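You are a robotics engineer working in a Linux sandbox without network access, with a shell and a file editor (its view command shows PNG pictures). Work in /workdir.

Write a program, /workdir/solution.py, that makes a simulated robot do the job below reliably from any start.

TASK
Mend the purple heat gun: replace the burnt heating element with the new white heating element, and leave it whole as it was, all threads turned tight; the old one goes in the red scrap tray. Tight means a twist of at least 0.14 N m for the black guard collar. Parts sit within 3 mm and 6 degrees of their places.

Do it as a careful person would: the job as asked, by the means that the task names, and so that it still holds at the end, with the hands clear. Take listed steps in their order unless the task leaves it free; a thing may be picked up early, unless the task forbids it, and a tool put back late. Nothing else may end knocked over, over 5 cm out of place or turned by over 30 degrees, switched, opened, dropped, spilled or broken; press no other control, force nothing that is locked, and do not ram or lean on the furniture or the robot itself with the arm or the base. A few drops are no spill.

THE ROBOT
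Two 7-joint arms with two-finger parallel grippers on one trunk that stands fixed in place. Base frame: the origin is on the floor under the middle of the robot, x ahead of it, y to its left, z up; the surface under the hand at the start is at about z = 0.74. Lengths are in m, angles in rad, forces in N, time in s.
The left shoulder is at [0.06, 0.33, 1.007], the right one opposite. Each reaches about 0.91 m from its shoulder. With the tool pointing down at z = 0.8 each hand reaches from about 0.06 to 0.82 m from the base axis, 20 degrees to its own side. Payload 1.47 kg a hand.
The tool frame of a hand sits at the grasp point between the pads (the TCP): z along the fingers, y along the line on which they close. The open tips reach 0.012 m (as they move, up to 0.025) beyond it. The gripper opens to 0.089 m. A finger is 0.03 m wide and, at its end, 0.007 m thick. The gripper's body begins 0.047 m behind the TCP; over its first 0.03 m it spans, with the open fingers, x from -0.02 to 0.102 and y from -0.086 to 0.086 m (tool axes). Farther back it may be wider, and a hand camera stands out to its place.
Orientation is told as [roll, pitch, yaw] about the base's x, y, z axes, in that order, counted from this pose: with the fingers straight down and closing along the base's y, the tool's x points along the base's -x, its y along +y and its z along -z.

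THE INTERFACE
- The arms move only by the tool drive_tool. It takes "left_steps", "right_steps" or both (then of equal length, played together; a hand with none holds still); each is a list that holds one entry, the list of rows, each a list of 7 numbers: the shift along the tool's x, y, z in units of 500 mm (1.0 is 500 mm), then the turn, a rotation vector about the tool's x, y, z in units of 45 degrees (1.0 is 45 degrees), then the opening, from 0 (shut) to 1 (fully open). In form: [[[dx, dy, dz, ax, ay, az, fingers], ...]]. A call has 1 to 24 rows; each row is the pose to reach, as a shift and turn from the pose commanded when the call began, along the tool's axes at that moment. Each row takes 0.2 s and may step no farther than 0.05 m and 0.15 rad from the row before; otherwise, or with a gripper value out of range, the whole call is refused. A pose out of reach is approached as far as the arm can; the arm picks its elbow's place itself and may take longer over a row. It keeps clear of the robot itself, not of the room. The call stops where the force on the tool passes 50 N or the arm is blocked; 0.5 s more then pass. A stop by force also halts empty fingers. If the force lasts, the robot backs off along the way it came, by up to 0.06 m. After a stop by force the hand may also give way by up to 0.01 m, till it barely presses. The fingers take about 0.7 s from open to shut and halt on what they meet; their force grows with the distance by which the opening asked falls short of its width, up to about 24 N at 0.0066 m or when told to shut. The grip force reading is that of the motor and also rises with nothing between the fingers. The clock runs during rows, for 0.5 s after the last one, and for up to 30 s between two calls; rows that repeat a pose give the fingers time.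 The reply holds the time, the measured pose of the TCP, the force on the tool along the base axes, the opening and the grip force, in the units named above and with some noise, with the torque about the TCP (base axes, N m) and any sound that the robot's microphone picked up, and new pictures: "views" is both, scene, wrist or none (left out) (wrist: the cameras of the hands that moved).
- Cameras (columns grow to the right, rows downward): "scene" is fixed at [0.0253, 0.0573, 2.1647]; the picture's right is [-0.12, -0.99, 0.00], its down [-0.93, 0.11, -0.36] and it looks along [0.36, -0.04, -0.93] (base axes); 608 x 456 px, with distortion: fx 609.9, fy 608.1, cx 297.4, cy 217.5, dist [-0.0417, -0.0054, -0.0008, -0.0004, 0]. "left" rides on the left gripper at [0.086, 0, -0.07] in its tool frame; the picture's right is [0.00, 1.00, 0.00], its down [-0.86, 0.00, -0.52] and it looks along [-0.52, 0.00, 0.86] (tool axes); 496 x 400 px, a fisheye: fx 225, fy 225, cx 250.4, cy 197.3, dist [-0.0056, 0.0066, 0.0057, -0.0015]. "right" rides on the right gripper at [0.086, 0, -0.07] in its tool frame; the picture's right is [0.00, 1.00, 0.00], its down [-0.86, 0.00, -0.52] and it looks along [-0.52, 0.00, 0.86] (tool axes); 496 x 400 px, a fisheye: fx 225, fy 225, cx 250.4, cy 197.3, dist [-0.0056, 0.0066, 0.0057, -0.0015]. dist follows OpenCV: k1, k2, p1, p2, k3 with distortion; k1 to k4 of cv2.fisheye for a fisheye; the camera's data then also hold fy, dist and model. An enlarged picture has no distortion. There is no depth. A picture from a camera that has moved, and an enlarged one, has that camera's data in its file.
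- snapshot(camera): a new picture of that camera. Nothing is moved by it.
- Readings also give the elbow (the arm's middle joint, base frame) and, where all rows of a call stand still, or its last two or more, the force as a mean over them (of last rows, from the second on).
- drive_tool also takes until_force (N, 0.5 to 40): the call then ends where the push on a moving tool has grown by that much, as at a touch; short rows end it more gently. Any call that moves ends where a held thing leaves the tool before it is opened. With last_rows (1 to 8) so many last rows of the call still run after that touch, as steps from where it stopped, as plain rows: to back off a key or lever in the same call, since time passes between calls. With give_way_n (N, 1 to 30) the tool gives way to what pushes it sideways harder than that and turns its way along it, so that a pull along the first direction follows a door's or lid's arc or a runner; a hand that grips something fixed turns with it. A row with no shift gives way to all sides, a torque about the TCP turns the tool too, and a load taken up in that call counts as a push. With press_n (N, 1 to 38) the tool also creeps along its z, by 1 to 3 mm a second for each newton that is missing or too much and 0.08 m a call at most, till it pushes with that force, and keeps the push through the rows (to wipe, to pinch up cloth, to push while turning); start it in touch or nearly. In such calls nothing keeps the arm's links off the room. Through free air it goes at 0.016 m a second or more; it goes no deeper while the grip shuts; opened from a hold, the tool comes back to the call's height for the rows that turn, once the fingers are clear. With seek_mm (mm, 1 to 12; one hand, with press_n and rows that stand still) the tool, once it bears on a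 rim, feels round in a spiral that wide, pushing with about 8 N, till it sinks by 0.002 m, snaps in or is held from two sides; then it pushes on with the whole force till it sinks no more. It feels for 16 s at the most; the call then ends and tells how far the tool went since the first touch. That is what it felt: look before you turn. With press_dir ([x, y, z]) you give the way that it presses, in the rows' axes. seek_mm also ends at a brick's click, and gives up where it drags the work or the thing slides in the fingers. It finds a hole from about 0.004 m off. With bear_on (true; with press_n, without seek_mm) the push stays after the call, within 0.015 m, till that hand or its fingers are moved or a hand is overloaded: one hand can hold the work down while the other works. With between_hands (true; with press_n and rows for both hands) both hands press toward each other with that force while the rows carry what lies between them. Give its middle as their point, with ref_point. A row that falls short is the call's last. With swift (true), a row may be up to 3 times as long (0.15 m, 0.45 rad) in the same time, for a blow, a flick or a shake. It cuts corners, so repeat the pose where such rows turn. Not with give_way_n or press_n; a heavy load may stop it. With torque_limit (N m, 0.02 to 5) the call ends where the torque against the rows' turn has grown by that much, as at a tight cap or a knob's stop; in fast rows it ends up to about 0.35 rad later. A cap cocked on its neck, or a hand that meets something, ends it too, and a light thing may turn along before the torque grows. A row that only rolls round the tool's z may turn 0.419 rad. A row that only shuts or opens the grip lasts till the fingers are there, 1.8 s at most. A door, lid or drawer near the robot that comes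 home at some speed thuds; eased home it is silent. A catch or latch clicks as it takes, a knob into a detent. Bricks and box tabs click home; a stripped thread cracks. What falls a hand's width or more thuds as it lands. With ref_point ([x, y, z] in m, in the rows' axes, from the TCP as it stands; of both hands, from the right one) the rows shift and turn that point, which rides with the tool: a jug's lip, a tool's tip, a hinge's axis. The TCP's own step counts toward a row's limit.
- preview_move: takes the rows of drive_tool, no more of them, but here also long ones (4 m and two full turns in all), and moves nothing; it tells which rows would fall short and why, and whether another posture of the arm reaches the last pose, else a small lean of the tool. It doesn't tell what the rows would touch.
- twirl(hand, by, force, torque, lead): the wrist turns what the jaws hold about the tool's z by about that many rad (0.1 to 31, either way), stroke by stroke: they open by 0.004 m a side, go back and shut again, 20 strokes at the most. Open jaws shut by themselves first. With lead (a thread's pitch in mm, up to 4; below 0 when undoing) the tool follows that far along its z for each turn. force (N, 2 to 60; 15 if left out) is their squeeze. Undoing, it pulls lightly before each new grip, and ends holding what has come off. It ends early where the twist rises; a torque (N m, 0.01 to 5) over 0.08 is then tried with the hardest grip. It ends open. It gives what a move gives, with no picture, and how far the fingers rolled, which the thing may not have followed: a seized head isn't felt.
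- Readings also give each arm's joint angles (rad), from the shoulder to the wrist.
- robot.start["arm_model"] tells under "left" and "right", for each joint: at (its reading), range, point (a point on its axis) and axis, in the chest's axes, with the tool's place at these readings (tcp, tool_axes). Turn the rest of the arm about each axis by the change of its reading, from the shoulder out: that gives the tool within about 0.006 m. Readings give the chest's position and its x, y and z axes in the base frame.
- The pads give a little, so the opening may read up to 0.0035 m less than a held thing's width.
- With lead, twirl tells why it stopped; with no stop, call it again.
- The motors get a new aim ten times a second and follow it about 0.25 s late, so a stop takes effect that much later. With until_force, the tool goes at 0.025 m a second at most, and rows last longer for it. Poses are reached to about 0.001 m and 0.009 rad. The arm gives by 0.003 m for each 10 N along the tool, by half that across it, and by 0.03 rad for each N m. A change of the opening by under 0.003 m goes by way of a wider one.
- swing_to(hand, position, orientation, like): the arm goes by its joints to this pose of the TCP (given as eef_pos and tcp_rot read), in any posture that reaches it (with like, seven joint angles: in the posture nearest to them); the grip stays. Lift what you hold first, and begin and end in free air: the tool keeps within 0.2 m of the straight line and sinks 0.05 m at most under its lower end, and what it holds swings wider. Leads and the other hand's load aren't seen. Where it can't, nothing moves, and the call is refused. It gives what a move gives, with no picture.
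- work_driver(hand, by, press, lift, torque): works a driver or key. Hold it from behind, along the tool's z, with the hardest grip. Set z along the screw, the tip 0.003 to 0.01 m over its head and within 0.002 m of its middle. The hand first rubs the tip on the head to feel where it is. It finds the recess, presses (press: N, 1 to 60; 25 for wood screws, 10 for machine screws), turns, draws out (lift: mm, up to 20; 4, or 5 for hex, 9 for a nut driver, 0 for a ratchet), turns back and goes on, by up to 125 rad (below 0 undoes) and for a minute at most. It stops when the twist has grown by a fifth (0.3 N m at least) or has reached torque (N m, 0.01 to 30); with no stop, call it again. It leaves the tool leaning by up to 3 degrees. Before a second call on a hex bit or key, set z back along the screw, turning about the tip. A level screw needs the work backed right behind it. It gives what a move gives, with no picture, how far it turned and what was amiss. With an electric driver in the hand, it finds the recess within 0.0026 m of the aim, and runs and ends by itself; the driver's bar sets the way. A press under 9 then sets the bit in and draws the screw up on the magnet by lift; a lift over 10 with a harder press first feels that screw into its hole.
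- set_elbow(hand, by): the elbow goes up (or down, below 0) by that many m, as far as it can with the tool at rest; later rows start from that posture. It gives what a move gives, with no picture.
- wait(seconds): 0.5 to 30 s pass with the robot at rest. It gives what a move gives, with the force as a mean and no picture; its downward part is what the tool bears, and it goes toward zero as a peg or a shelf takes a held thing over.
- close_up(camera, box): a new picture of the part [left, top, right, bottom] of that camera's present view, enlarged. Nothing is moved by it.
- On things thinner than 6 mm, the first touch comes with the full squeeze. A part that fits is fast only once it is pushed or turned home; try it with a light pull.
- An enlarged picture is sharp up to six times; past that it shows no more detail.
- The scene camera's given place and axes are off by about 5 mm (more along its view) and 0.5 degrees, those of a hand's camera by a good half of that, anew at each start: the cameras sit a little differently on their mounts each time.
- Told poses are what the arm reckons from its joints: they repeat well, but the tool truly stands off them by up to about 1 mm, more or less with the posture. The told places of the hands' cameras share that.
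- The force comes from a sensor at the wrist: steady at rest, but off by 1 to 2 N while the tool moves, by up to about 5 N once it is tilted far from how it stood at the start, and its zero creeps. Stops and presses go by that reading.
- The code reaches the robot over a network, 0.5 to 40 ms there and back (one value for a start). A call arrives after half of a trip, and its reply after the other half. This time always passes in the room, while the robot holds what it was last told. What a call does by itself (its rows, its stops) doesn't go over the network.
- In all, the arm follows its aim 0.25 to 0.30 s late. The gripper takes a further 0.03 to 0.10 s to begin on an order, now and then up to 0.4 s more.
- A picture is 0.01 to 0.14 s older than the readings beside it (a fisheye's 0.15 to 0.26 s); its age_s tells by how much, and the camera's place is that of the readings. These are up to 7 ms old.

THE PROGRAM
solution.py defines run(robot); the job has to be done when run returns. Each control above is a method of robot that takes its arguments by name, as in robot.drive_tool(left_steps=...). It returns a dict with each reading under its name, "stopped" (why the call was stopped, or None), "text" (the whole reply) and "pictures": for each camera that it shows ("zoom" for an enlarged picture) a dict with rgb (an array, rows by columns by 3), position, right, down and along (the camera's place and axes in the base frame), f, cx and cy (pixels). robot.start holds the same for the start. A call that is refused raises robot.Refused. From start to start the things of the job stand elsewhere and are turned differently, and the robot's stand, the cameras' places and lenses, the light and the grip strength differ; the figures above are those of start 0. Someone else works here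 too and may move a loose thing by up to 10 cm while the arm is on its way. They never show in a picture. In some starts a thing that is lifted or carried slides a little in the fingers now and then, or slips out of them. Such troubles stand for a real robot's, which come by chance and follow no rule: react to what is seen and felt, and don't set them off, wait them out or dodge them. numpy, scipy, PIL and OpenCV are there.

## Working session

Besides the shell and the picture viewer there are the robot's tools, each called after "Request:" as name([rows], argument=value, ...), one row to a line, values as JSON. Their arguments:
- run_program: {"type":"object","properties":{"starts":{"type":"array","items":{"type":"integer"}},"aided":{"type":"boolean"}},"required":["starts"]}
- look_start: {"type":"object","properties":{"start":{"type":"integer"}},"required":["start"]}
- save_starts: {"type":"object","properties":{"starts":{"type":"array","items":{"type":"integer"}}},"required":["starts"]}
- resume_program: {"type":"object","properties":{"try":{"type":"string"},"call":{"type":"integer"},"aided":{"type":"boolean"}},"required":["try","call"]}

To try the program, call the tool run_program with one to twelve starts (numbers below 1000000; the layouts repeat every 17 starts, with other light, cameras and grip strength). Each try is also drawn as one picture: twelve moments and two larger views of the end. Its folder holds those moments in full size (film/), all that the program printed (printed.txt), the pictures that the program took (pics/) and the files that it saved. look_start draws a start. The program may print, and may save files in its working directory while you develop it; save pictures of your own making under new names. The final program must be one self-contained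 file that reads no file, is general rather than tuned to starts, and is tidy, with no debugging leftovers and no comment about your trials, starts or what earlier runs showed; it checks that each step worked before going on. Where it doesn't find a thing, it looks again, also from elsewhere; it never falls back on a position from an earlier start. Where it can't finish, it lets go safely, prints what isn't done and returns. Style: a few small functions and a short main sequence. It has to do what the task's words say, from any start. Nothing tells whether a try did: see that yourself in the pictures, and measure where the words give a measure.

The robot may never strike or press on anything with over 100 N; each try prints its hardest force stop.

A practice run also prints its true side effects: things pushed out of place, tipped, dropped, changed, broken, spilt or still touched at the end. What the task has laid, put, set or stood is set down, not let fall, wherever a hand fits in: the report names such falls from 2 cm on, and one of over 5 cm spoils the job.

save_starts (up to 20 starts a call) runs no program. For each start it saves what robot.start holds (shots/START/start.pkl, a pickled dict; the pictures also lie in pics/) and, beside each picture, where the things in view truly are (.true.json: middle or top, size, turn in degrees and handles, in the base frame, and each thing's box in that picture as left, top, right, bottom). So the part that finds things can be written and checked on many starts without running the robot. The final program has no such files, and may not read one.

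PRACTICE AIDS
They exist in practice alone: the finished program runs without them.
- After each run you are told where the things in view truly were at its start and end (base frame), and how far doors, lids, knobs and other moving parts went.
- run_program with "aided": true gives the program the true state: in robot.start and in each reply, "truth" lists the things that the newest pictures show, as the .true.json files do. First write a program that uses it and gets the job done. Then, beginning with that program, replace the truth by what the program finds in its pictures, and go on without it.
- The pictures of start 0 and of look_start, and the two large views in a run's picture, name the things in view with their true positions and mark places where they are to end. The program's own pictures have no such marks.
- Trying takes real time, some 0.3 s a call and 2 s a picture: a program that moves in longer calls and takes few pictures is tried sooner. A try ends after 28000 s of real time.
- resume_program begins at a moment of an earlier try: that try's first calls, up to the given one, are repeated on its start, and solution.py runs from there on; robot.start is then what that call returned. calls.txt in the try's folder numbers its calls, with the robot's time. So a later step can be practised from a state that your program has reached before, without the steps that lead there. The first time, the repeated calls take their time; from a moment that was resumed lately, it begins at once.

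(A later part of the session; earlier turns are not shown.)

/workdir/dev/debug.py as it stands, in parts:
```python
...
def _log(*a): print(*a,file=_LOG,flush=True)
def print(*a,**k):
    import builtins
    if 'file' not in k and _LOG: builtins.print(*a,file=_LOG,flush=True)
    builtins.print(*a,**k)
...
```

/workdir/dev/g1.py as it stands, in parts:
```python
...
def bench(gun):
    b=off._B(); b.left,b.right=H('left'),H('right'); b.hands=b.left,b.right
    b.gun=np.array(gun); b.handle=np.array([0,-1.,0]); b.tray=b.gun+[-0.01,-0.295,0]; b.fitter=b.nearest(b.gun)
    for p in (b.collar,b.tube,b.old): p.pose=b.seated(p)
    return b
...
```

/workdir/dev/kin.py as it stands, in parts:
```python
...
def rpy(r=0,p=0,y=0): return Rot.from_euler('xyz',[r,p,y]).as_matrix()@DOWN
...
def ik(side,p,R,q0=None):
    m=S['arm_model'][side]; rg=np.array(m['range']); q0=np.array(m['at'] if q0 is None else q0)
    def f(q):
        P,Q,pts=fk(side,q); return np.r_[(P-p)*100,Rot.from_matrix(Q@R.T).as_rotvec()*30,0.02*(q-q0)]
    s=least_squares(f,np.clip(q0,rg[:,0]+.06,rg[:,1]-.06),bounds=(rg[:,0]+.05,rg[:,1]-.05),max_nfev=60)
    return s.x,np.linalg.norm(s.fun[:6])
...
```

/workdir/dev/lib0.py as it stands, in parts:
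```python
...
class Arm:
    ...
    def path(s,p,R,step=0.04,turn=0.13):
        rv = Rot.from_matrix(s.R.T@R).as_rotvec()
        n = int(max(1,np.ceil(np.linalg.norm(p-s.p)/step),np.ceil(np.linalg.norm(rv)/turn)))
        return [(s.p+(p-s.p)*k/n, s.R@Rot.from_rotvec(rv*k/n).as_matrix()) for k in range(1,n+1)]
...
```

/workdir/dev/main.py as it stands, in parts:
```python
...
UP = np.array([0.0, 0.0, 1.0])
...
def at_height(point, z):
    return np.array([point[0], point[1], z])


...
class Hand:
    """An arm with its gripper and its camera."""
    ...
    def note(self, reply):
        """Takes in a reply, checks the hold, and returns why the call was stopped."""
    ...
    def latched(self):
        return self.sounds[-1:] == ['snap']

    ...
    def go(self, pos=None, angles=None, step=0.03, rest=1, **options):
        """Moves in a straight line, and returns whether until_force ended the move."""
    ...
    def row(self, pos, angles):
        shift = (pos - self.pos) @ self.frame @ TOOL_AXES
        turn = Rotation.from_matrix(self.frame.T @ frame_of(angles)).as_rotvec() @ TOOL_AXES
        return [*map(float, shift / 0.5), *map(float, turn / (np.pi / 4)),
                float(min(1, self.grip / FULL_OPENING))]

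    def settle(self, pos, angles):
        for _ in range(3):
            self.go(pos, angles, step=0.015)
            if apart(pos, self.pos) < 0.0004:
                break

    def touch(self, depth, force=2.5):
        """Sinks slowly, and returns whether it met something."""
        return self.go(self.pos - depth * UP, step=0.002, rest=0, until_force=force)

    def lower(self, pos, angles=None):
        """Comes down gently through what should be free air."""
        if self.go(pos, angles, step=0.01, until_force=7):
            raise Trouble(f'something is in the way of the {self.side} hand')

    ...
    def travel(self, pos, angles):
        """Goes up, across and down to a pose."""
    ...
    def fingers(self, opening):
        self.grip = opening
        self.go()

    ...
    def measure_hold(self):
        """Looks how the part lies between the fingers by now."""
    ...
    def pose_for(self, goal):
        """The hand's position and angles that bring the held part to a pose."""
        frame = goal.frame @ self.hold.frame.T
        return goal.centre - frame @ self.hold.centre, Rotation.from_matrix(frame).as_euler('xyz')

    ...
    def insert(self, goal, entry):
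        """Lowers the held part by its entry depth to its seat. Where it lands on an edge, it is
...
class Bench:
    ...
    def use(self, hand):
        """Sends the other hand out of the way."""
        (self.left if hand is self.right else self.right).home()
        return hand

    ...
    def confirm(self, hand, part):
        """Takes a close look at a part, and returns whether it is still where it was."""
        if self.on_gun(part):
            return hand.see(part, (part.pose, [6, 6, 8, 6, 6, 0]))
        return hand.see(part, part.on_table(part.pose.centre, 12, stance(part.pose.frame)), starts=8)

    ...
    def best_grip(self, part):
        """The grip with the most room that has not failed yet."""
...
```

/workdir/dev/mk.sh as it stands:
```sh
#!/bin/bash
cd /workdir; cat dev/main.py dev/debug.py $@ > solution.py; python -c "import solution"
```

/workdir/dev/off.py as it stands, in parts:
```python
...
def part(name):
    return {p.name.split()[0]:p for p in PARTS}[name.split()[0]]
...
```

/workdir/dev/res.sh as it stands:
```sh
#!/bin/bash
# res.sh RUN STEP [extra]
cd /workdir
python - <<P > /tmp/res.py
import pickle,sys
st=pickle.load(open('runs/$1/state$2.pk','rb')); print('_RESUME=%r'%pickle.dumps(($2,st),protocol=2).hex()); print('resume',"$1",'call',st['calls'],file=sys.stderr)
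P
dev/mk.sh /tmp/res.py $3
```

```bash
cd /workdir; cp dev/main.py dev/main_v4.py; cat > dev/x_pull2.py <<'E'

def scrap(bench, part):
    _, hand, pos, angles = bench.best_grip(part)
    bench.use(hand).fingers(1.4*part.width); hand.travel(pos+0.05*UP,angles); bench.confirm(hand,part)
    _, hand, p0, a0 = bench.best_grip(part); r=hand.robot
    hand.settle(p0+0.04*UP,a0); load=hand.load; hand.lower(p0)
    hand.sounds.append('snap'); rng=np.random.default_rng(1)
    def rows(L,**o): return hand.note(r.drive_tool(right_steps=[[hand.row(p,a) for p,a in L]],**o))
    def s0(p,a): rows([(p+0.007*UP,a)]*3)
    def s1(p,a):
        rows([(p,a)]*4,give_way_n=1); p,a=hand.pos,hand.angles; rows([(p+k*0.002*UP,a) for k in (1,2,3,4,4,4)],give_way_n=1)
    def s2(p,a): rows([(p+[0.0015*np.sin(k*np.pi/2),0,0.0005*k],a) for k in range(1,17)]+[(p+0.008*UP,a)]*2)
    def s3(p,a): rows([(p+[0,0,0.0005*k],a+[0,0.04*np.sin(k*np.pi/2),0]) for k in range(1,17)]+[(p+0.008*UP,a)]*2)
    def s4(p,a): rows([(p+[0.002,0,0.001],a)]*2+[(p+[0.002,0,0.004],a),(p+[0.001,0,0.007],a)]+[(p+0.007*UP,a)]*2)
    def s5(p,a): rows([(p+[0,0,0.0005*k],a+[0,0,0.06*np.sin(k*np.pi/2)]) for k in range(1,17)]+[(p+0.008*UP,a)]*2)
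    res={}
    for trial in range(12):
        for s in (s0,s1,s2,s3,s4,s5):
            try:
                off=np.r_[rng.uniform(-1,1,2)*0.001,0]
                hand.grip=0.04; hand.go(); hand.go(p0+off,a0); was=hand.latched(); n=len(hand.sounds); hand.fingers(0); c=hand.sounds[n:]; n=len(hand.sounds)
                f=hand.reply['right_contact_force']; tq=hand.reply['right_torque']; p,a=hand.pos.copy(),hand.angles.copy()
                s(p,a); stuck=hand.load>load+3
                _log('T',s.__name__,'latched',was,'close',c,f,tq,'pull',hand.sounds[n:],'load %.1f'%(hand.load-load),'dz %.1f'%((hand.pos-p)[2]*1000),'STUCK'*bool(stuck))
                if was: res.setdefault(s.__name__,[]).append(int(stuck))
                hand.go(p+0.002*UP,a,step=0.003)
                for k in range(6):
                    hand.go(at_height(p+np.r_[rng.uniform(-1,1,2)*0.0007*(k>0),0],p[2]+0.001),a); hand.go(hand.pos-0.005*UP,step=0.002,rest=0,until_force=8)
                    if hand.latched(): break
            except Trouble as e: _log(e)
        hand.grip=0.04; hand.go(); hand.go(p0+0.05*UP,a0); bench.confirm(hand,part); _, hand, p0, a0 = bench.best_grip(part); hand.settle(p0+0.04*UP,a0); hand.lower(p0)
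    print(res)
    raise SystemExit
E
dev/res.sh 022_start38 4 dev/x_pull2.py
cat > /tmp/k.py <<'E'
import sys; sys.path.insert(0,'dev')
from kin import *
for z in (0.985,1.0,1.015,1.03,1.045):
    out=[]
    for turned in (0.6,2.2,3.8):
        best=0
        for r in np.arange(0.6,0.76,0.005):
            b=0.47; p=np.array([0.06+r*np.cos(b),-0.33+r*np.sin(b),z])
            q,e=ik('right',p,rpy(0,0,b-turned),[b,0.6,0,1.1,0,1.5,turned-np.pi])
            if e<0.03: best=(round(r,3),q.round(1).tolist())
        out.append(best)
    print(z,out[0])
E
python /tmp/k.py
```

```text
0.985 (np.float64(0.685), [0.5, 1.0, -0.0, 0.4, 0.0, 1.7, -2.5])
1.0 (np.float64(0.675), [0.5, 0.9, -0.0, 0.6, 0.0, 1.6, -2.5])
1.015 (np.float64(0.67), [0.5, 0.9, -0.0, 0.6, 0.0, 1.7, -2.5])
1.03 (np.float64(0.665), [0.5, 0.9, -0.0, 0.5, 0.0, 1.7, -2.5])
1.045 (np.float64(0.655), [0.5, 0.8, -0.0, 0.6, 0.0, 1.7, -2.5])resume 022_start38 call 141
```

Request:
resume_program(try="022_start38", call=141, aided=true)

```text
start 38: the program ran to its end; ended at 1132 s after 598 calls; force stops 0; side effects: none; picture: runs/023_start38/film.png
truly, at the start (base frame, m): steel nozzle tube middle [0.495, -0.08, 0.899], turned -90.0 degrees; white heating element middle [0.387, -0.164, 0.753], turned -82.0 degrees; black guard collar middle [0.495, -0.08, 0.87], turned -90.0 degrees; burnt heating element middle [0.495, -0.08, 0.89], turned -90.0 degrees; red scrap tray top [0.485, -0.375, 0.744], turned -90.0 degrees; purple heat gun middle [0.495, -0.137, 0.81], turned -90.0 degrees; red scrap tray middle [0.485, -0.375, 0.757], turned -90.0 degrees; heat gun leaflet middle [0.688, 0.071, 0.873], turned -91.0 degrees; spares block middle [0.485, 0.13, 0.749], turned -90.0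 degrees
truly, at the end (base frame, m): steel nozzle tube middle [0.325, 0.088, 0.773], turned -96.0 degrees; white heating element middle [0.323, -0.091, 0.753], turned 0.0 degrees; black guard collar middle [0.326, 0.209, 0.755], turned -97.0 degrees; burnt heating element middle [0.495, -0.079, 0.89], turned -90.0 degrees; red scrap tray top [0.485, -0.375, 0.744], turned -90.0 degrees; purple heat gun middle [0.495, -0.136, 0.81], turned -90.0 degrees; heat gun leaflet middle [0.688, 0.071, 0.873], turned -91.0 degrees; spares block middle [0.485, 0.13, 0.749], turned -90.0 degrees; red scrap tray middle [0.485, -0.375, 0.757], turned -90.0 degrees
TROUBLE ('the right hand does not reach [ 0.484 -0.078  0.916]',) scrap call 727
{'s0': [1, 0, 0, 0, 0, 1, 0, 0, 0, 0, 0, 0], 's1': [0, 1, 0, 1, 0, 1, 0, 0, 0, 1, 0, 1], 's2': [0, 1, 0, 1, 0, 0, 0, 1, 0, 0], 's3': [0, 0, 0, 0, 0, 0, 0, 0, 0, 0, 0, 0], 's4': [1, 0, 0, 1, 0, 0, 0, 0, 0, 0, 0], 's5': [0, 1, 0, 0, 0, 0, 0, 1, 0, 1, 1, 0]}
```

```bash
cd /workdir; grep "^T " runs/023_start38/log.txt | sort -k2,2 -s | cut -c1-150
```

```text
T s0 latched True close [] [-0.8, -1.2, -0.1] [0.03, -0.13, -0.04] pull [] load 5.4 dz 5.2 STUCK
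T s0 latched True close ['pop'] [-0.9, -2.1, -0.2] [0.02, -0.16, 0.07] pull [] load 1.8 dz 5.6 
T s0 latched True close [] [-0.5, -2.1, -0.6] [-0.05, -0.24, -0.05] pull ['pop'] load 1.1 dz 7.1 
T s0 latched True close ['pop'] [-1.0, -1.8, 0.0] [-0.11, -0.17, -0.02] pull [] load 1.0 dz 5.9 
T s0 latched True close ['pop'] [-0.8, -2.2, 1.4] [-0.09, -0.14, -0.03] pull [] load 1.8 dz 5.4 
T s0 latched True close [] [-0.9, -2.4, -0.2] [-0.06, -0.16, 0.01] pull [] load 6.5 dz 4.7 STUCK
T s0 latched True close [] [-0.7, -2.2, -0.3] [0.02, -0.15, 0.0] pull ['pop'] load 1.9 dz 6.9 
T s0 latched True close ['pop'] [-0.4, -1.9, -0.2] [-0.13, -0.12, -0.03] pull [] load 0.0 dz 8.4 
T s0 latched True close ['pop'] [-0.6, -2.3, 0.1] [-0.14, -0.12, -0.04] pull [] load 1.1 dz 6.7 
T s0 latched True close ['pop'] [-1.0, -0.7, -0.4] [-0.09, -0.13, -0.03] pull [] load 0.7 dz 6.9 
T s0 latched True close ['pop'] [-1.1, -0.5, -0.3] [-0.02, -0.12, 0.01] pull [] load 0.5 dz 6.8 
T s0 latched True close [] [-0.7, -0.9, -0.2] [0.01, -0.15, -0.01] pull ['pop'] load -0.4 dz 7.4 
T s1 latched True close [] [-0.9, 1.2, 0.7] [-0.02, -0.13, 0.0] pull ['pop'] load 0.2 dz 7.7 
T s1 latched True close [] [-0.9, -2.2, -0.1] [-0.02, -0.19, -0.02] pull [] load 5.3 dz 3.1 STUCK
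T s1 latched True close [] [-1.0, -1.6, -0.2] [-0.01, -0.12, -0.03] pull ['pop'] load -0.2 dz 5.2 
T s1 latched True close [] [-0.6, -2.8, -0.2] [-0.03, -0.18, -0.02] pull [] load 5.2 dz 1.9 STUCK
T s1 latched True close [] [-0.4, -1.9, 0.0] [-0.01, -0.13, -0.06] pull ['pop'] load -0.2 dz 6.2 
T s1 latched True close ['pop'] [-0.8, -1.7, -0.3] [-0.08, -0.14, -0.02] pull ['snap'] load 4.8 dz 3.2 STUCK
T s1 latched True close [] [-0.7, -0.7, 0.0] [-0.01, -0.14, 0.0] pull ['pop'] load 1.0 dz 6.9 
T s1 latched True close ['pop'] [-0.7, -1.1, -0.2] [-0.05, -0.1, -0.01] pull [] load 0.4 dz 7.7 
T s1 latched True close [] [-0.8, -0.3, -0.3] [-0.01, -0.14, -0.01] pull ['pop'] load 0.4 dz 7.0 
T s1 latched True close [] [-1.3, -2.8, 0.6] [-0.15, -0.1, -0.05] pull [] load 5.0 dz 4.2 STUCK
T s1 latched True close [] [-0.9, -0.1, -0.1] [-0.04, -0.14, -0.01] pull ['pop'] load 0.3 dz 8.3 
T s1 latched True close [] [-0.4, -2.8, 0.3] [-0.04, -0.16, -0.02] pull [] load 5.0 dz 4.1 STUCK
T s2 latched True close [] [-0.9, 0.0, -0.1] [-0.03, -0.13, -0.01] pull ['pop'] load 0.1 dz 7.7 
T s2 latched False close ['snap'] [-1.2, -0.8, -0.2] [0.05, -0.12, -0.02] pull [] load 5.1 dz 6.0 STUCK
T s2 latched True close [] [-0.9, -2.8, 0.2] [-0.12, -0.15, -0.02] pull [] load 6.6 dz 6.2 STUCK
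T s2 latched True close [] [-0.5, -2.9, 0.3] [-0.05, -0.17, -0.02] pull ['pop'] load 0.7 dz 7.6 
T s2 latched True close ['pop'] [-0.4, -0.4, -0.4] [-0.02, -0.08, 0.01] pull ['snap'] load 5.7 dz 6.8 STUCK
T s2 latched True close [] [-0.9, -1.2, -0.3] [0.0, -0.13, -0.03] pull ['pop'] load 0.8 dz 7.4 
T s2 latched True close ['pop'] [-0.7, -2.7, -0.2] [-0.13, -0.19, -0.02] pull [] load 1.4 dz 8.9 
T s2 latched True close ['pop'] [-0.2, -1.3, 0.2] [-0.07, -0.17, -0.03] pull [] load 0.6 dz 7.7 
T s2 latched True close ['pop'] [-0.3, -1.7, -0.3] [-0.08, -0.14, -0.01] pull ['snap'] load 4.1 dz 7.2 STUCK
T s2 latched True close [] [-1.0, -2.6, 0.6] [-0.09, -0.16, -0.05] pull ['pop'] load 0.5 dz 7.3 
T s2 latched True close ['pop'] [0.2, -2.4, -0.4] [-0.12, -0.22, -0.02] pull [] load 1.1 dz 7.8 
T s2 latched False close ['snap'] [-0.5, -3.1, 0.6] [-0.04, -0.13, -0.01] pull ['pop'] load 1.2 dz 8.7 
T s3 latched True close [] [-0.6, -1.3, -0.2] [-0.01, -0.16, -0.06] pull ['pop'] load 0.4 dz 7.5 
T s3 latched True close [] [-0.9, -0.2, -0.1] [-0.04, -0.13, -0.03] pull ['pop'] load 0.3 dz 7.9 
T s3 latched True close [] [-1.0, 0.7, -0.3] [-0.05, -0.18, 0.01] pull ['pop'] load 0.5 dz 7.6 
T s3 latched True close [] [-0.7, -0.5, 0.0] [0.04, -0.18, 0.01] pull ['pop'] load 0.8 dz 8.0 
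T s3 latched True close [] [-0.9, -1.6, 0.2] [0.04, -0.15, -0.02] pull ['pop'] load 0.2 dz 8.1 
T s3 latched True close [] [-0.2, -2.2, -0.4] [-0.07, -0.2, -0.05] pull ['pop'] load 1.5 dz 6.7 
T s3 latched True close [] [-0.8, -2.8, 0.1] [-0.02, -0.19, -0.01] pull ['pop'] load 0.8 dz 8.0 
T s3 latched True close ['pop'] [-0.9, 0.0, -0.2] [-0.07, -0.11, -0.03] pull [] load 0.0 dz 8.3 
T s3 latched True close [] [-0.6, -2.5, 0.5] [-0.08, -0.16, -0.06] pull ['pop'] load 1.1 dz 6.6 
T s3 latched True close [] [-0.7, -1.0, -0.3] [0.04, -0.15, 0.02] pull ['pop'] load 0.1 dz 7.5 
T s3 latched True close ['pop'] [-0.7, -2.4, -0.3] [-0.14, -0.17, -0.03] pull [] load 0.5 dz 8.1 
T s3 latched True close ['pop'] [-0.7, -2.7, 0.2] [-0.14, -0.13, -0.02] pull [] load 1.4 dz 8.5 
T s4 latched True close [] [-1.1, 0.8, 0.0] [-0.05, -0.15, -0.02] pull [] load 5.2 dz 5.4 STUCK
T s4 latched True close [] [-1.1, -1.7, 0.0] [-0.01, -0.14, -0.02] pull ['pop'] load 0.6 dz 6.2 
T s4 latched True close [] [-1.3, 0.0, -0.2] [-0.11, -0.15, 0.03] pull ['pop'] load 0.5 dz 6.9 
T s4 latched True close ['pop'] [-0.6, -2.5, -0.2] [-0.1, -0.13, -0.01] pull ['snap'] load 6.7 dz 5.3 STUCK
T s4 latched True close ['pop'] [0.0, -2.7, 0.4] [-0.12, -0.14, -0.02] pull [] load 1.3 dz 6.9 
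T s4 latched True close [] [-1.0, -2.9, 0.2] [-0.07, -0.17, -0.04] pull ['pop'] load 1.1 dz 7.0 
T s4 latched True close ['pop'] [-0.9, -2.8, -0.1] [-0.1, -0.17, 0.0] pull [] load 0.4 dz 7.7 
T s4 latched True close ['pop'] [-0.4, -1.1, -0.3] [-0.12, -0.14, -0.03] pull [] load 0.2 dz 7.2 
T s4 latched True close [] [-1.2, -0.8, -0.2] [0.02, -0.14, -0.03] pull ['pop'] load 0.3 dz 7.1 
T s4 latched True close [] [-0.4, -2.3, -0.1] [-0.04, -0.18, -0.08] pull ['pop'] load 0.5 dz 6.6 
T s4 latched True close ['pop'] [-0.7, -0.1, -0.3] [-0.01, -0.13, 0.0] pull [] load 0.6 dz 7.4 
T s5 latched True close [] [-1.1, 2.2, 0.3] [0.01, -0.13, 0.04] pull ['pop'] load 0.5 dz 7.8 
T s5 latched True close ['pop'] [-0.9, 0.1, -0.2] [0.0, -0.15, 0.01] pull ['snap'] load 4.4 dz 6.9 STUCK
T s5 latched True close ['pop'] [-1.0, -1.0, -0.6] [-0.01, -0.16, 0.02] pull [] load 0.5 dz 8.4 
T s5 latched True close [] [-0.9, -2.0, -0.3] [0.03, -0.14, -0.02] pull ['pop'] load 0.5 dz 8.7 
T s5 latched True close ['pop'] [-0.6, -1.6, -0.3] [-0.1, -0.11, -0.04] pull [] load 0.4 dz 8.1 
T s5 latched True close [] [-0.8, -2.5, 0.0] [-0.01, -0.13, 0.01] pull ['pop'] load -1.1 dz 10.4 
T s5 latched True close ['pop'] [-0.7, -2.8, 0.2] [-0.11, -0.13, -0.02] pull [] load 0.3 dz 8.6 
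T s5 latched True close [] [-0.8, -1.6, 0.1] [-0.04, -0.1, -0.02] pull [] load 6.1 dz 6.0 STUCK
T s5 latched True close [] [-0.9, -3.0, 0.2] [-0.07, -0.2, -0.03] pull ['pop'] load 1.7 dz 7.4 
T s5 latched True close ['pop'] [-1.3, -2.5, 0.1] [-0.17, -0.15, -0.04] pull ['snap'] load 6.0 dz 6.7 STUCK
T s5 latched True close [] [-1.4, -3.2, 1.0] [-0.13, -0.07, -0.01] pull [] load 6.3 dz 6.6 STUCK
T s5 latched True close ['pop'] [-0.4, -3.2, 0.0] [-0.1, -0.17, 0.0] pull [] load 0.4 dz 9.2 
```

```bash
cd /workdir; cat > dev/x_tq.py <<'E'

def _insert(self, goal, entry):
    r=self.robot; side=self.side
    def ft(n=4):
        L=[]
        for _ in range(n):
            w=r.wait(seconds=0.5); self.note(w); L.append(w[side+'_contact_force']+w[side+'_torque'])
        L=np.array(L); return L.mean(0),L.std(0)
    self.measure_hold(); pos,angles=self.pose_for(goal)
    self.settle(pos+(entry+0.003)*UP,angles); tube=self.part.name=='tube'
    h=0.0037 if tube else 0.0585
    if tube: self.touch(self.pos[2]-pos[2]-0.007,3.5)
    offs=[(-0.3,0),(0,0),(0.6,0.9),(0.6,-1.1),(1.8,0),(-0.2,0.6),(-0.2,-0.7),(1.5,0.8),(1.5,-0.8)] if tube else [(1.2,0),(-1.2,0),(0,1.2),(0,-1.2),(0,0),(0.8,0.8),(-0.8,-0.8),(0.8,-0.8),(-0.8,0.8)]
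    for force in (3.5,6):
        for o in offs:
            self.settle(pos+np.array([*o,0])/1000+(h+0.003)*UP,angles)
            b,bs=ft(); self.go(self.pos-0.008*UP,step=0.002,rest=0,until_force=force); m,ms=ft(); d=m-b
            hh=self.pos[2]-(self.part.pose.centre[2]-self.part.length/2)
            _log('Q',self.part.name,force,((self.pos-pos)*1000).round(1),'F',d[:3].round(1),'T',d[3:].round(3),'sd',bs[3:5].round(3),ms[3:5].round(3),'contact mm',(np.array([-(d[4]+hh*d[0]),d[3]-hh*d[1]])/d[2]*1000).round(0),self.sounds[-1:])
            self.go(at_height(self.pos,pos[2]+h+0.003),step=0.004,rest=0)
    for o in ([(-0.3,0),(0.6,-1.2),(1.8,0.3),(0.2,1)] if tube else [(1.2,0),(-1.2,0),(0,1.2),(0,-1.2)]):
        self.settle(pos+np.array([*o,0])/1000+(h+0.002)*UP,angles); t=self.reply['time_s']
        w=r.drive_tool(**{side+'_steps':[[self.row(self.pos,self.angles)]*2]},press_n=5,seek_mm=2); self.note(w)
        _log('S',o,((self.pos-pos)*1000).round(1),w['time_s']-t,self.sounds[-1:],w['stopped'])
        if not tube and self.pos[2]<pos[2]+0.05: self.go(self.pos+0.004*UP,step=0.004,rest=0)
        self.go(at_height(self.pos,pos[2]+h+0.003),step=0.004,rest=0); self.measure_hold(); pos,angles=self.pose_for(goal)
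    self.go(self.pos+0.01*UP)
    if not tube: raise SystemExit
    _ins(self,goal,entry); self.sounds.append('snap')
_ins=Hand.insert; Hand.insert=_insert
E
dev/res.sh 022_start33 6 dev/x_tq.py; grep -h "measure_hold" runs/02[12]_*/log.txt | grep -E " (tube|collar) " | awk '$5>1.05' | sed -E 's/\[ +/[/g' | cut -c1-130 | sort -k4,4 -k3,3 -s
```

```text
019 t218 l collar 1.07 [0.3252, 0.12, 0.796] d[-0.2  0.2  0.7] [0.1  0.4 -0. ] err [-0.8 -0.   1. ] tilt 0 yaw 92.0 | 1s measure_h
029 t267 l collar 1.19 [0.3758, 0.2095, 0.796] d[0.1 -0.1  0.9] [-0.6  0.3 -0. ] err [-0.2  0.5  1. ] tilt 0 yaw 99.0 | 1s measure
019 t208 l collar 1.22 [0.3744, 0.2094, 0.7958] d[-0.4 -0.2  0.4] [0.6 -0.1  0. ] err [-0.6 -0.6  0.8] tilt 1 yaw 95.0 | 1s measur
035 t429 l collar 1.10 [0.5449, 0.0678, 0.9661] d[-0.2  0.1 -0.2] [-0.5  0.4  0. ] err [-1.1 -0.2  1.1] tilt 0 yaw 86.0 | 1s measu
036 t462 l collar 1.08 [0.5462, 0.0697, 0.9483] d[0.5 -0.1 -0.2] [0.2  1.6 -0. ] err [0.2 -0.3  0.3] tilt 1 yaw 86.0 | 1s measure_
024 t270 r collar 1.19 [0.3743, -0.1186, 0.794] d[-0.5  0.9 -0.5] [1.   0.1 -0. ] err [-0.7  1.4 -0. ] tilt 2 yaw -98.0 | 1s measu
040 t485 r collar 1.17 [0.544, -0.0264, 0.964] d[-0.4  1.2 -0.3] [-0.2  0.6  0. ] err [-1.   1.6  0. ] tilt 0 yaw -101.0 | 1s meas
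022 t234 r collar 1.21 [0.375, 0.1787, 0.7949] d[-0.2 -1.1  0.5] [-0.3  0.6 -0. ] err [-0.  -1.3  0.9] tilt 0 yaw -99.0 | 1s measu
061 t785 r collar 1.13 [0.5454, -0.034, 0.9661] d[0.3 -1.2  0.3] [-0.3  0.4 -0. ] err [-0.6 -1.   0.1] tilt 0 yaw -126.0 | 1s meas
016 t218 r collar 1.11 [0.4269, 0.1481, 0.7921] d[0.7 -1.9 -2.6] [1.4  0.4 -0. ] err [1.9 -2.9  0.1] tilt 1 yaw -91.0 | 1s measure
032 t435 r collar 1.08 [0.5971, -0.086, 0.965] d[0.5 -1.1 -0.4] [-0.1  0.5  0. ] err [1.1 -3.   0. ] tilt 1 yaw -118.0 | 1s measur
025 t252 r collar 1.21 [0.3253, 0.2099, 0.7937] d[0.5  0.6 -1. ] [-0.7  0.6 -0. ] err [0.3  1.9 -0.3] tilt 1 yaw -97.0 | 1s measur
044 t530 r collar 1.18 [0.4944, -0.0782, 0.9654] d[-0.3  1.   0. ] [-0.   0.2  0. ] err [0.4 0.8 0.4] tilt 0 yaw -132.0 | 1s measu
028 t251 r collar 1.06 [0.3726, 0.1783, 0.794] d[-1.7 -0.9 -1.2] [-0.8  0.  -0. ] err [-0.4 -1.7  0. ] tilt 1 yaw -99.0 | 1s measu
044 t473 r collar 1.11 [0.5438, -0.0336, 0.9651] d[0.2 -1.7 -0. ] [-0.3  0.5 -0. ] err [-1.2 -1.6  0.1] tilt 0 yaw -126.0 | 1s mea
049 t624 r collar 1.14 [0.5435, -0.0336, 0.9636] d[-1.7 -1.3  0.1] [-0.7  1.1  0. ] err [-0.5 -1.6  0.6] tilt 1 yaw -128.0 | 1s me
050 t653 r collar 1.18 [0.5454, -0.0311, 0.9481] d[0.3 0.  0.3] [-0.1  0.6  0. ] err [-0.6 -1.1  0.1] tilt 0 yaw -128.0 | 1s measu
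021 t238 r collar 1.18 [0.426, 0.1488, 0.7937] d[0.6 -0.7 -1. ] [-0.1  0.1  0. ] err [1.  -1.2 -0.3] tilt 0 yaw -96.0 | 1s measure
041 t498 r collar 1.15 [0.597, -0.0323, 0.9645] d[1.  -1.3  0.1] [-1.1  0.  -0. ] err [1.  -1.3  0.5] tilt 0 yaw -119.0 | 1s measu
021 t255 l tube 1.61 [0.326, 0.251, 0.814] d[0.7 0.6 0.3] [-0.1 -0.6  0. ] err [-0.  0. -0.] tilt 0 yaw -81.0 | 1s measure_hold<se
058 t941 l tube 1.60 [0.4939, 0.0718, 0.9669] d[-0.1 -0.6  0.3] [-0.2  0.2 -0. ] err [-0.1  0.8 -0.1] tilt 0 yaw -95.0 | 1s measur
031 t305 l tube 1.73 [0.376, 0.0602, 0.8134] d[0.7 0.2 0.1] [-0.1 -0.5 -0. ] err [0.  0.2 0.4] tilt 0 yaw -80.0 | 1s measure_hold<
021 t247 l tube 1.66 [0.3749, 0.0604, 0.8136] d[0.7 0.6 0.2] [-0.1 -0.7  0. ] err [-0.1 -0.6  0.6] tilt 1 yaw -84.0 | 1s measure_h
031 t386 l tube 1.59 [0.5455, 0.0698, 0.9682] d[-0.1  0.6  0. ] [-0.   0.1  0. ] err [0.5 -0.2  0.2] tilt 0 yaw -72.0 | 1s measure
026 t306 r tube 1.76 [0.3754, -0.2493, 0.8132] d[1.  0.5 0.1] [-0.5 -0.6  0. ] err [-0.6  1.7  0.2] tilt 0 yaw -99.0 | 1s measure_
036 t444 r tube 1.63 [0.5424, -0.026, 0.9686] d[0.3 0.5 0.6] [-0.1  0.  -0. ] err [-0.6  1.  -0.4] tilt 1 yaw -80.0 | 1s measure_h
021 t298 r tube 1.57 [0.4745, 0.0004, 0.8124] d[0.7  0.6 -0. ] [-0.1 -0.7 -0. ] err [1.5 -0.6 -0.6] tilt 0 yaw -96.0 | 1s measure_
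024 t274 r tube 1.73 [0.3746, 0.0592, 0.8118] d[-0.  -0.6 -0.4] [0.  -0.5 -0. ] err [0.6 -0.8 -0.2] tilt 0 yaw -94.0 | 1s measure_
039 t491 r tube 1.23 [0.5414, -0.0319, 0.9708] d[-4.4 -0.4 -1.2] [-9.1 26.1  0. ] err [0.4 -0.9 -0.2] tilt 22 yaw -106.0 | 1s meas
043 t547 r tube 1.15 [0.3836, 0.0233, 0.8312] d[9.1 -6.8 18.7] [0.9 19.4 -0. ] err [-10.4  -2.7  44.2] tilt 43 yaw -112.0 | 1s mea
053 t661 r tube 1.55 [0.3749, -0.0915, 0.7967] d[0.2 -1.5  0.3] [-0.3  0.   0. ] err [-0.1 -0.5 -0.3] tilt 90 yaw 0.0 | 1s measure
055 t710 r tube 1.44 [0.3747, 0.028, 0.8114] d[0.4 -1.6 -2.1] [0.3 -1.5 -0. ] err [-0.3 -1.  -0.6] tilt 1 yaw 64.0 | 1s measure_ho
057 t746 r tube 1.65 [0.5457, -0.0326, 0.968] d[0.  -1.   0.8] [-0.2 -0.2  0. ] err [0.7 -0.6  0. ] tilt 0 yaw 47.0 | 1s measure_h
019 t255 r tube 1.57 [0.4773, -0.0012, 0.812] d[1.  -0.6 -0.3] [-0.1 -0.6 -0. ] err [1.3 -1.2 -0. ] tilt 1 yaw -88.0 | 1s measure_
029 t405 r tube 1.36 [0.6476, -0.032, 0.9511] d[0.9  -0.  -17.6] [-0.  -0.3  0. ] err [1.6 -1.  -0.9] tilt 1 yaw -108.0 | 1s measu
032 t470 r tube 1.61 [0.4768, -0.0598, 0.8128] d[1.   0.6 -0.1] [-0.4 -0.7  0. ] err [1.8 -0.8 -0.2] tilt 1 yaw -114.0 | 1s measur
036 t524 r tube 1.61 [0.6463, -0.0304, 0.9688] d[-0.2 -0.2  0.2] [-0.1  0.2 -0. ] err [1.3 -0.4 -0.2] tilt 0 yaw -119.0 | 1s measu
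039 t586 r tube 1.61 [0.4769, -0.0609, 0.8124] d[0.5 -0.4 -0. ] [-0.1 -0.6  0. ] err [1.9 -0.9 -0.6] tilt 1 yaw -124.0 | 1s measur
043 t645 r tube 1.60 [0.6474, -0.03, 0.9687] d[0.3 -0.1  0.6] [0.2  0.1 -0. ] err [1.4 -1.  -0.3] tilt 0 yaw -129.0 | 1s measure_h
044 t681 r tube 1.63 [0.646, -0.0287, 0.9711] d[0.3 -0.4 -0. ] [-0.1  0.1  0. ] err [2.  -0.7  0.1] tilt 0 yaw -129.0 | 1s measure
018 t258 r tube 1.62 [0.4282, 0.0285, 0.8131] d[0.7 -1.6 -0.2] [0.2 -0.5 -0. ] err [2.2 -2.5  0.1] tilt 0 yaw -90.0 | 1s measure_h
028 t394 r tube 1.60 [0.5961, -0.0863, 0.9685] d[-0.4 -1.9  0.4] [0.1  0.1 -0. ] err [2.1 -3.3 -0.5] tilt 0 yaw -110.0 | 1s measur
027 t290 r tube 1.74 [0.3266, 0.0904, 0.8123] d[0.7 0.3 0.1] [-0.2 -0.4  0. ] err [0.6 1.4 0.3] tilt 1 yaw -96.0 | 1s measure_hold
040 t488 r tube 1.72 [0.4942, -0.0782, 0.9694] d[-0.7  0.5  0.8] [0.1 -0.3  0. ] err [1.2  0.8 -0.6] tilt 0 yaw -124.0 | 1s measur
030 t289 r tube 1.57 [0.3757, 0.0286, 0.813] d[0.6 -1.1  0.5] [-0.1 -0.6 -0. ] err [-0.3 -1.4  0. ] tilt 1 yaw -98.0 | 1s measure_
040 t424 r tube 1.51 [0.543, -0.0339, 0.9674] d[0.4 -1.2  1. ] [-0.   0.2 -0. ] err [-0.  -1.9  0.4] tilt 0 yaw -115.0 | 1s measur
023 t276 r tube 1.62 [0.4262, 0.029, 0.8119] d[0.7 -0.1 -0.2] [0.1 -0.8  0. ] err [1.2 -1.  -0.1] tilt 1 yaw -95.0 | 1s measure_ho
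037 t460 r tube 1.70 [0.5958, -0.0339, 0.9687] d[-0.6 -1.2  0.3] [-0.1 -0.1  0. ] err [0.8 -0.9 -0.3] tilt 0 yaw -112.0 | 1s measuresume 022_start33 call 198
```

Request:
resume_program(try="022_start33", call=198, aided=true)

```text
start 33: the program ran to its end; ended at 1110 s after 540 calls; force stops 0; side effects: hg collar is still touched; picture: runs/024_start33/film.png
truly, at the start (base frame, m): steel nozzle tube middle [0.645, -0.03, 0.899], turned -90.0 degrees; white heating element middle [0.592, 0.27, 0.753], turned -44.0 degrees; black guard collar middle [0.645, -0.03, 0.87], turned -90.0 degrees; burnt heating element middle [0.645, -0.03, 0.89], turned -90.0 degrees; red scrap tray top [0.635, -0.325, 0.744], turned -90.0 degrees; purple heat gun middle [0.645, -0.087, 0.81], turned -90.0 degrees
truly, at the end (base frame, m): steel nozzle tube middle [0.645, -0.03, 0.899], turned -112.0 degrees; white heating element middle [0.645, -0.03, 0.889], turned 90.0 degrees; black guard collar middle [0.646, -0.031, 0.947], turned -113.0 degrees; burnt heating element middle [0.635, -0.316, 0.757], turned -179.0 degrees; red scrap tray top [0.635, -0.325, 0.744], turned -90.0 degrees; purple heat gun middle [0.644, -0.087, 0.81], turned -90.0 degrees; heat gun leaflet middle [0.863, 0.13, 0.873], turned -92.0 degrees; spares block middle [0.635, 0.18, 0.749], turned -90.0 degrees; red scrap tray middle [0.635, -0.325, 0.757], turned -90.0 degrees
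```

```bash
cd /workdir; grep -v "travel\|chest" runs/024_start33/log.txt | cut -c1-260
```

```text
== step 6 put the tube back call 202 t 380.7
001 t383 r white  0.84 [0.6459, -0.0312, 0.8895] d[-0.6 -0.6  0. ] [-0.  0.  0.] err [ 0.9 -1.2 -0.5] tilt 0 yaw 90.0 | 1s sight<put_on<refit_tube
002 t391 r tube 1.69 [0.4772, 0.0005, 0.7723] d[ 0.4  0.3 -2.7] [-0.  0.  0.] err [ 1.2 -0.5 -0.7] tilt 0 yaw -88.0 | 1s confirm<pick<fetch<put_on<refit_tube
   grasp r tube [0.4772, 0.0005, 0.7893] [0.   0.   0.07] open 0.0328 load 0.9 room 0.0200 clutter 0
003 t407 r tube 1.27 [0.644, -0.031, 0.9496] d[ -0.6  -0.  -18. ] [ 0.3 -0.1  0. ] err [ 1.  -1.  -0.4] tilt 1 yaw -109.0 | 1s measure_hold<put_on<refit_tube
   aim [0.647, -0.0309, 0.9335] [-0.005  0.002 -0.129]
   touch False r [0.6468, -0.0305, 0.9406] open 0.0319 put_on<refit_tube
Q tube 3.5 [-0.3  0.   4.1] F [-0.1 -0.2  0.1] T [ 0.038 -0.015  0.008] sd [0.01  0.011] [0.011 0.007] contact mm [469. 952.] ['snap']
Q tube 3.5 [0.2 0.2 4.2] F [0.2 0.  0.7] T [-0.005  0.018  0.012] sd [0.014 0.009] [0.005 0.018] contact mm [-40.  -9.] ['snap']
Q tube 3.5 [0.9 1.  3.7] F [0.2 0.  0.6] T [-0.02   0.035  0.01 ] sd [0.009 0.008] [0.005 0.019] contact mm [-80. -35.] ['snap']
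Q tube 3.5 [ 0.5 -1.4  4. ] F [-0.2  0.   0.7] T [ 0.012 -0.038  0.008] sd [0.007 0.005] [0.004 0.008] contact mm [81. 19.] ['snap']
Q tube 3.5 [1.8 0.  3.9] F [1.2 0.  0.8] T [-0.015 -0.06   0.   ] sd [0.009 0.008] [0.01  0.004] contact mm [-25. -19.] ['snap']
Q tube 3.5 [ 0.2  0.  -0.2] F [0.8 0.2 3.2] T [0.023 0.005 0.   ] sd [0.011 0.019] [0.011 0.008] contact mm [-18.   2.] ['snap']
Q tube 3.5 [-0.7 -0.7  3.8] F [-0.2  0.1  0.8] T [-0.008 -0.025 -0.003] sd [0.015 0.011] [0.008 0.016] contact mm [ 41. -13.] ['snap']
Q tube 3.5 [1.7 0.7 4. ] F [0.1 0.2 0.7] T [0.003 0.005 0.   ] sd [0.008 0.005] [0.005 0.   ] contact mm [-14. -18.] ['snap']
Q tube 3.5 [ 1.3 -0.8  3.9] F [-0.1 -0.2  0.9] T [ 0.03   0.005 -0.01 ] sd [0.007 0.011] [0.007 0.014] contact mm [ 0. 46.] ['snap']
Q tube 6 [-0.1  0.1 -0.1] F [0.1 0.2 3. ] T [-0.02  -0.083  0.01 ] sd [0.008 0.013] [0.008 0.011] contact mm [ 26. -11.] ['snap']
Q tube 6 [ 0.3  0.  -0.1] F [-0.2 -0.   2.9] T [-0.02  -0.032  0.003] sd [0.012 0.011] [0.01  0.014] contact mm [16. -6.] ['snap']
Q tube 6 [0.8 1.  3.9] F [ 0.  -0.1  0.9] T [0.002 0.005 0.003] sd [0.012 0.007] [0.008 0.005] contact mm [-8. 11.] ['snap']
Q tube 6 [ 0.9 -1.5  3.9] F [-0.1  0.   0.8] T [0.005 0.022 0.008] sd [0.019 0.011] [0.004 0.004] contact mm [-21.   2.] ['snap']
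   >> 583.4 right ['heard: pop'] put_on<refit_tube
Q tube 6 [2.  0.2 3.9] F [-0.2  0.1  0.6] T [ 0.    -0.003  0.008] sd [0.    0.016] [0.014 0.016] contact mm [ 28. -15.] ['pop']
Q tube 6 [0.  0.9 4. ] F [ 0.  -0.1  0.8] T [-0.02   0.025  0.003] sd [0.004 0.015] [0.008 0.013] contact mm [-32. -19.] ['pop']
Q tube 6 [ 0.5 -1.   4. ] F [-0.1 -0.3  0.7] T [ 0.047 -0.02   0.   ] sd [0.011 0.013] [0.008 0.008] contact mm [37. 91.] ['pop']
Q tube 6 [1.9 0.8 3.7] F [0.8 0.2 0.9] T [-0.012 -0.04   0.003] sd [0.009 0.008] [0.011 0.004] contact mm [-16. -32.] ['pop']
Q tube 6 [ 1.2 -1.4  3.7] F [ 0.1 -0.   1.1] T [0.025 0.018 0.   ] sd [0.008 0.007] [0.004 0.008] contact mm [-23.  25.] ['pop']
   >> 661.2 right ['the right tool went since the first touch: [0.0005, 0.0011, -0.0001]'] put_on<refit_tube
S (-0.3, 0) [0.1 1.4 0.2] 17.5 ['pop'] None
004 t662 r tube 1.32 [0.6459, -0.03, 0.9011] d[-0.2  0.1  0.4] [-0.1  0.9  0. ] err [ 0.9 -1.   0.1] tilt 1 yaw -111.0 | 1s measure_hold<put_on<refit_tube
   aim [0.6466, -0.031, 0.9331] [-0.004 -0.014 -0.129]
   >> 683.4 right ['the right tool went since the first touch: [-0.0016, 0.0006, -0.0043]'] put_on<refit_tube
S (0.6, -1.2) [-0.8 -0.5  0. ] 17.299999999999955 ['pop'] None
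005 t684 r tube 1.30 [0.644, -0.0316, 0.902] d[-0.4  0.2 -0. ] [ 0.   0.8 -0. ] err [ 1.  -0.6 -0. ] tilt 0 yaw -111.0 | 1s measure_hold<put_on<refit_tube
   aim [0.6466, -0.0312, 0.9331] [-0.005 -0.028 -0.129]
   >> 704.7 right ['the right tool went since the first touch: [-0.0038, -0.0002, -0.004]'] put_on<refit_tube
S (1.8, 0.3) [-2.   0.4 -0. ] 17.40000000000009 ['pop'] None
006 t706 r tube 1.32 [0.6439, -0.0313, 0.9011] d[ 0.6 -0.3 -0. ] [-0.1  1.2  0. ] err [ 1.9 -1.3  0.1] tilt 1 yaw -111.0 | 1s measure_hold<put_on<refit_tube
   aim [0.6453, -0.0308, 0.9332] [-0.004 -0.048 -0.129]
   >> 724.9 right ['the right tool went since the first touch: [0.0008, -0.0012, -0.004]'] put_on<refit_tube
S (0.2, 1) [ 1.  -0.  -0.3] 17.399999999999977 ['pop'] None
007 t726 r tube 1.30 [0.647, -0.0314, 0.9021] d[0.  0.3 0. ] [-0.3  0.2 -0. ] err [ 2.  -0.4  0.1] tilt 0 yaw -112.0 | 1s measure_hold<put_on<refit_tube
   aim [0.6451, -0.0312, 0.9332] [ 0.001 -0.051 -0.129]
008 t728 r tube 1.35 [0.6469, -0.0316, 0.9129] d[-0.  -0.5 -0.2] [-0.1  0.1 -0. ] err [ 1.9 -0.6 -0.1] tilt 0 yaw -112.0 | 1s measure_hold<insert<put_on<refit_tube
   aim [0.6451, -0.0308, 0.9333] [ 0.003 -0.053 -0.129]
   touch True r [0.6452, -0.0308, 0.937] open 0.0317 insert<put_on<refit_tube
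   touch True r [0.6449, -0.0305, 0.9327] open 0.0317 insert<put_on<refit_tube
009 t749 r tube 1.31 [0.6454, -0.0313, 0.8975] d[-0.6 -0.2 -1.5] [-0.  0.  0.] err [ 1.4 -1.3 -1.5] tilt 0 yaw -112.0 | 1s sight<refit_tube
== step 7 screw the collar on tight call 474 t 748.6
010 t750 r tube 1.32 [0.6451, -0.0308, 0.8983] d[-0.3  0.5 -0.7] [-0.  0.  0.] err [ 1.1 -0.8 -0.7] tilt 0 yaw -112.0 | 0s sight<put_on<refit_collar
011 t759 r collar 1.12 [0.4754, 0.0895, 0.7554] d[-1.2 -0.5 -1.6] [-0.  0.  0.] err [ 0.4 -1.5  0.4] tilt 0 yaw -94.0 | 1s confirm<pick<fetch<put_on<refit_collar
   grasp r collar [0.4754, 0.0895, 0.7754] [-0.    0.    0.19] open 0.0504 load 0.3 room 0.0200 clutter 0
012 t772 r collar 0.78 [0.6467, -0.031, 0.9636] d[ 1.2 -0.3 -0.6] [-0.3  0.8  0. ] err [ 0.7 -1.  -0.4] tilt 0 yaw -112.0 | 1s measure_hold<put_on<refit_collar
   aim [0.6439, -0.0303, 0.8961] [ 0.    -0.012 -0.126]
Q collar 3.5 [ 1.7  0.4 58.4] F [ 0.  -0.1  0.4] T [0.01  0.015 0.008] sd [0.013 0.013] [0.008 0.008] contact mm [-40.  29.] ['snap']
Q collar 3.5 [-0.9 -0.4 53.6] F [-0.1 -0.1 -0. ] T [ 0.022 -0.018  0.003] sd [0.013 0.008] [0.007 0.01 ] contact mm [ -876. -1041.] ['snap']
Q collar 3.5 [ 0.1  1.3 57.8] F [-0.2  0.   0.4] T [-0.008  0.002 -0.005] sd [0.004 0.011] [0.011 0.013] contact mm [ 10. -22.] ['snap']
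Q collar 3.5 [-0.5 -0.8 53.4] F [-0.1 -0.1  0.1] T [ 0.02  -0.018  0.   ] sd [0.019 0.011] [0.004 0.007] contact mm [268. 325.] ['snap']
Q collar 3.5 [ 0.2  0.7 52.4] F [ 0.  -0.1  0. ] T [0.01 0.   0.  ] sd [0.011 0.011] [0.008 0.011] contact mm [ -0. 470.] ['snap']
Q collar 3.5 [ 1.3  0.2 57.9] F [-0.   0.1  0.5] T [-0.02  -0.01   0.005] sd [0.012 0.015] [0.01  0.011] contact mm [ 22. -49.] ['snap']
Q collar 3.5 [-0.3 -1.  54. ] F [-0.   0.  -0.1] T [ 0.008 -0.003  0.   ] sd [0.017 0.004] [0.011 0.005] contact mm [ -68. -150.] ['snap']
Q collar 3.5 [ 0.4 -0.9 53.5] F [-0.1 -0.2  0. ] T [ 0.025 -0.013  0.003] sd [0.013 0.013] [0.015 0.   ] contact mm [inf inf] ['snap']
Q collar 3.5 [-0.9  0.3 53.8] F [ 0.  -0.2  0. ] T [0.02  0.008 0.   ] sd [0.015 0.004] [0.004 0.015] contact mm [-168.  505.] ['snap']
Q collar 6 [ 2.   0.3 58.2] F [-1.1 -0.5  5.3] T [-0.073  0.113  0.005] sd [0.007 0.011] [0.008 0.007] contact mm [-14. -10.] ['snap']
Q collar 6 [-0.3  0.1 53.4] F [0.  0.1 0.1] T [-0.01   0.005  0.008] sd [0.004 0.005] [0.011 0.012] contact mm [ -78. -168.] ['snap']
Q collar 6 [ 0.4  1.8 58.3] F [-0.5  0.1  5.2] T [-0.038  0.092  0.   ] sd [0.011 0.008] [0.013 0.   ] contact mm [-15.  -8.] ['snap']
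Q collar 6 [ 1.1 -1.2 58.2] F [-0.2 -0.3  5.3] T [-0.028  0.092  0.005] sd [0.011 0.013] [0.01  0.007] contact mm [-16.  -3.] ['snap']
Q collar 6 [-0.4  0.1 53.5] F [ 0.  -0.1 -0.2] T [0.013 0.    0.   ] sd [0.013 0.015] [0.009 0.009] contact mm [  0. -86.] ['snap']
Q collar 6 [ 0.9  0.8 58.2] F [ 0.  -0.2  0.4] T [0.025 0.025 0.   ] sd [0.011 0.008] [0.007 0.004] contact mm [-69.  88.] ['snap']
Q collar 6 [-1.  -0.8 53.1] F [-0.1  0.  -0. ] T [-0.012 -0.01   0.008] sd [0.012 0.004] [0.008 0.008] contact mm [-541.  535.] ['snap']
Q collar 6 [ 1.4 -0.8 53.4] F [ 0.1 -0.  -0.1] T [0.007 0.008 0.005] sd [0.008 0.016] [0.016 0.011] contact mm [ 135. -112.] ['snap']
Q collar 6 [-0.   1.1 57.9] F [-0.1  0.1  0.5] T [-0.017  0.005 -0.005] sd [0.019 0.011] [0.015 0.01 ] contact mm [ -6. -38.] ['snap']
   >> 1032.1 right ['the right tool went since the first touch: [0.0004, -0.001, -0.0534]', 'stopped in row 2 (right hand): it sank and bears again, or is held from two sides'] put_on<refit_collar
S (1.2, 0) [ 1.9 -0.4  4.8] 20.699999999999932 ['snap'] stopped in row 2 (right hand): it sank and bears again, or is held from two sides; the commanded pose is now the measured one
013 t1036 r collar 0.95 [0.647, -0.0309, 0.9372] d[-0.2  0.3  0.3] [-0.   0.2  0. ] err [ 1.  -0.9  0.2] tilt 0 yaw -111.0 | 1s measure_hold<put_on<refit_collar
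   aim [0.644, -0.0306, 0.8959] [ 0.    -0.015 -0.126]
   >> 1053.3 right ['the right tool went since the first touch: [0.0024, -0.0004, -0.0576]', 'stopped in row 2 (right hand): it sank and bears again, or is held from two sides'] put_on<refit_collar
S (-1.2, 0) [ 1.4 -0.4  0.4] 14.899999999999864 ['snap'] stopped in row 2 (right hand): it sank and bears again, or is held from two sides; the commanded pose is now the measured one
014 t1060 r collar 0.97 [0.6464, -0.0312, 0.9369] d[ 0.   0.  -0.1] [ 0.1  0.4 -0. ] err [ 1.4 -0.2 -0.1] tilt 0 yaw -111.0 | 1s measure_hold<put_on<refit_collar
   aim [0.6439, -0.0306, 0.896] [-0.002 -0.021 -0.126]
   >> 1078.8 right ['the right tool went since the first touch: [0.0011, 0.0007, 0.0002]'] put_on<refit_collar
S (0, 1.2) [ 1.3  2.4 58.2] 17.299999999999955 ['snap'] None
015 t1080 r collar 0.96 [0.646, -0.0277, 0.9349] d[-0.2 -0.1  0.1] [-0.6  0.1 -0. ] err [ 1.  -0.7 -0.1] tilt 1 yaw -112.0 | 1s measure_hold<put_on<refit_collar
   aim [0.6439, -0.0306, 0.8959] [ 0.008 -0.025 -0.126]
   >> 1104.1 right ['the right tool went since the first touch: [0.0019, 0.0002, -0.0529]', 'stopped in row 2 (right hand): it sank and bears again, or is held from two sides'] put_on<refit_collar
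S (0, -1.2) [ 2.  -0.5  5.4] 20.59999999999991 ['snap'] stopped in row 2 (right hand): it sank and bears again, or is held from two sides; the commanded pose is now the measured one
016 t1108 r collar 0.95 [0.6471, -0.0314, 0.9373] d[ 0.1  0.1 -0. ] [ 0.2 -0.   0. ] err [ 1.1 -0.4  0.3] tilt 0 yaw -113.0 | 1s measure_hold<put_on<refit_collar
   aim [0.6438, -0.0306, 0.8959] [ 0.004 -0.024 -0.126]
```

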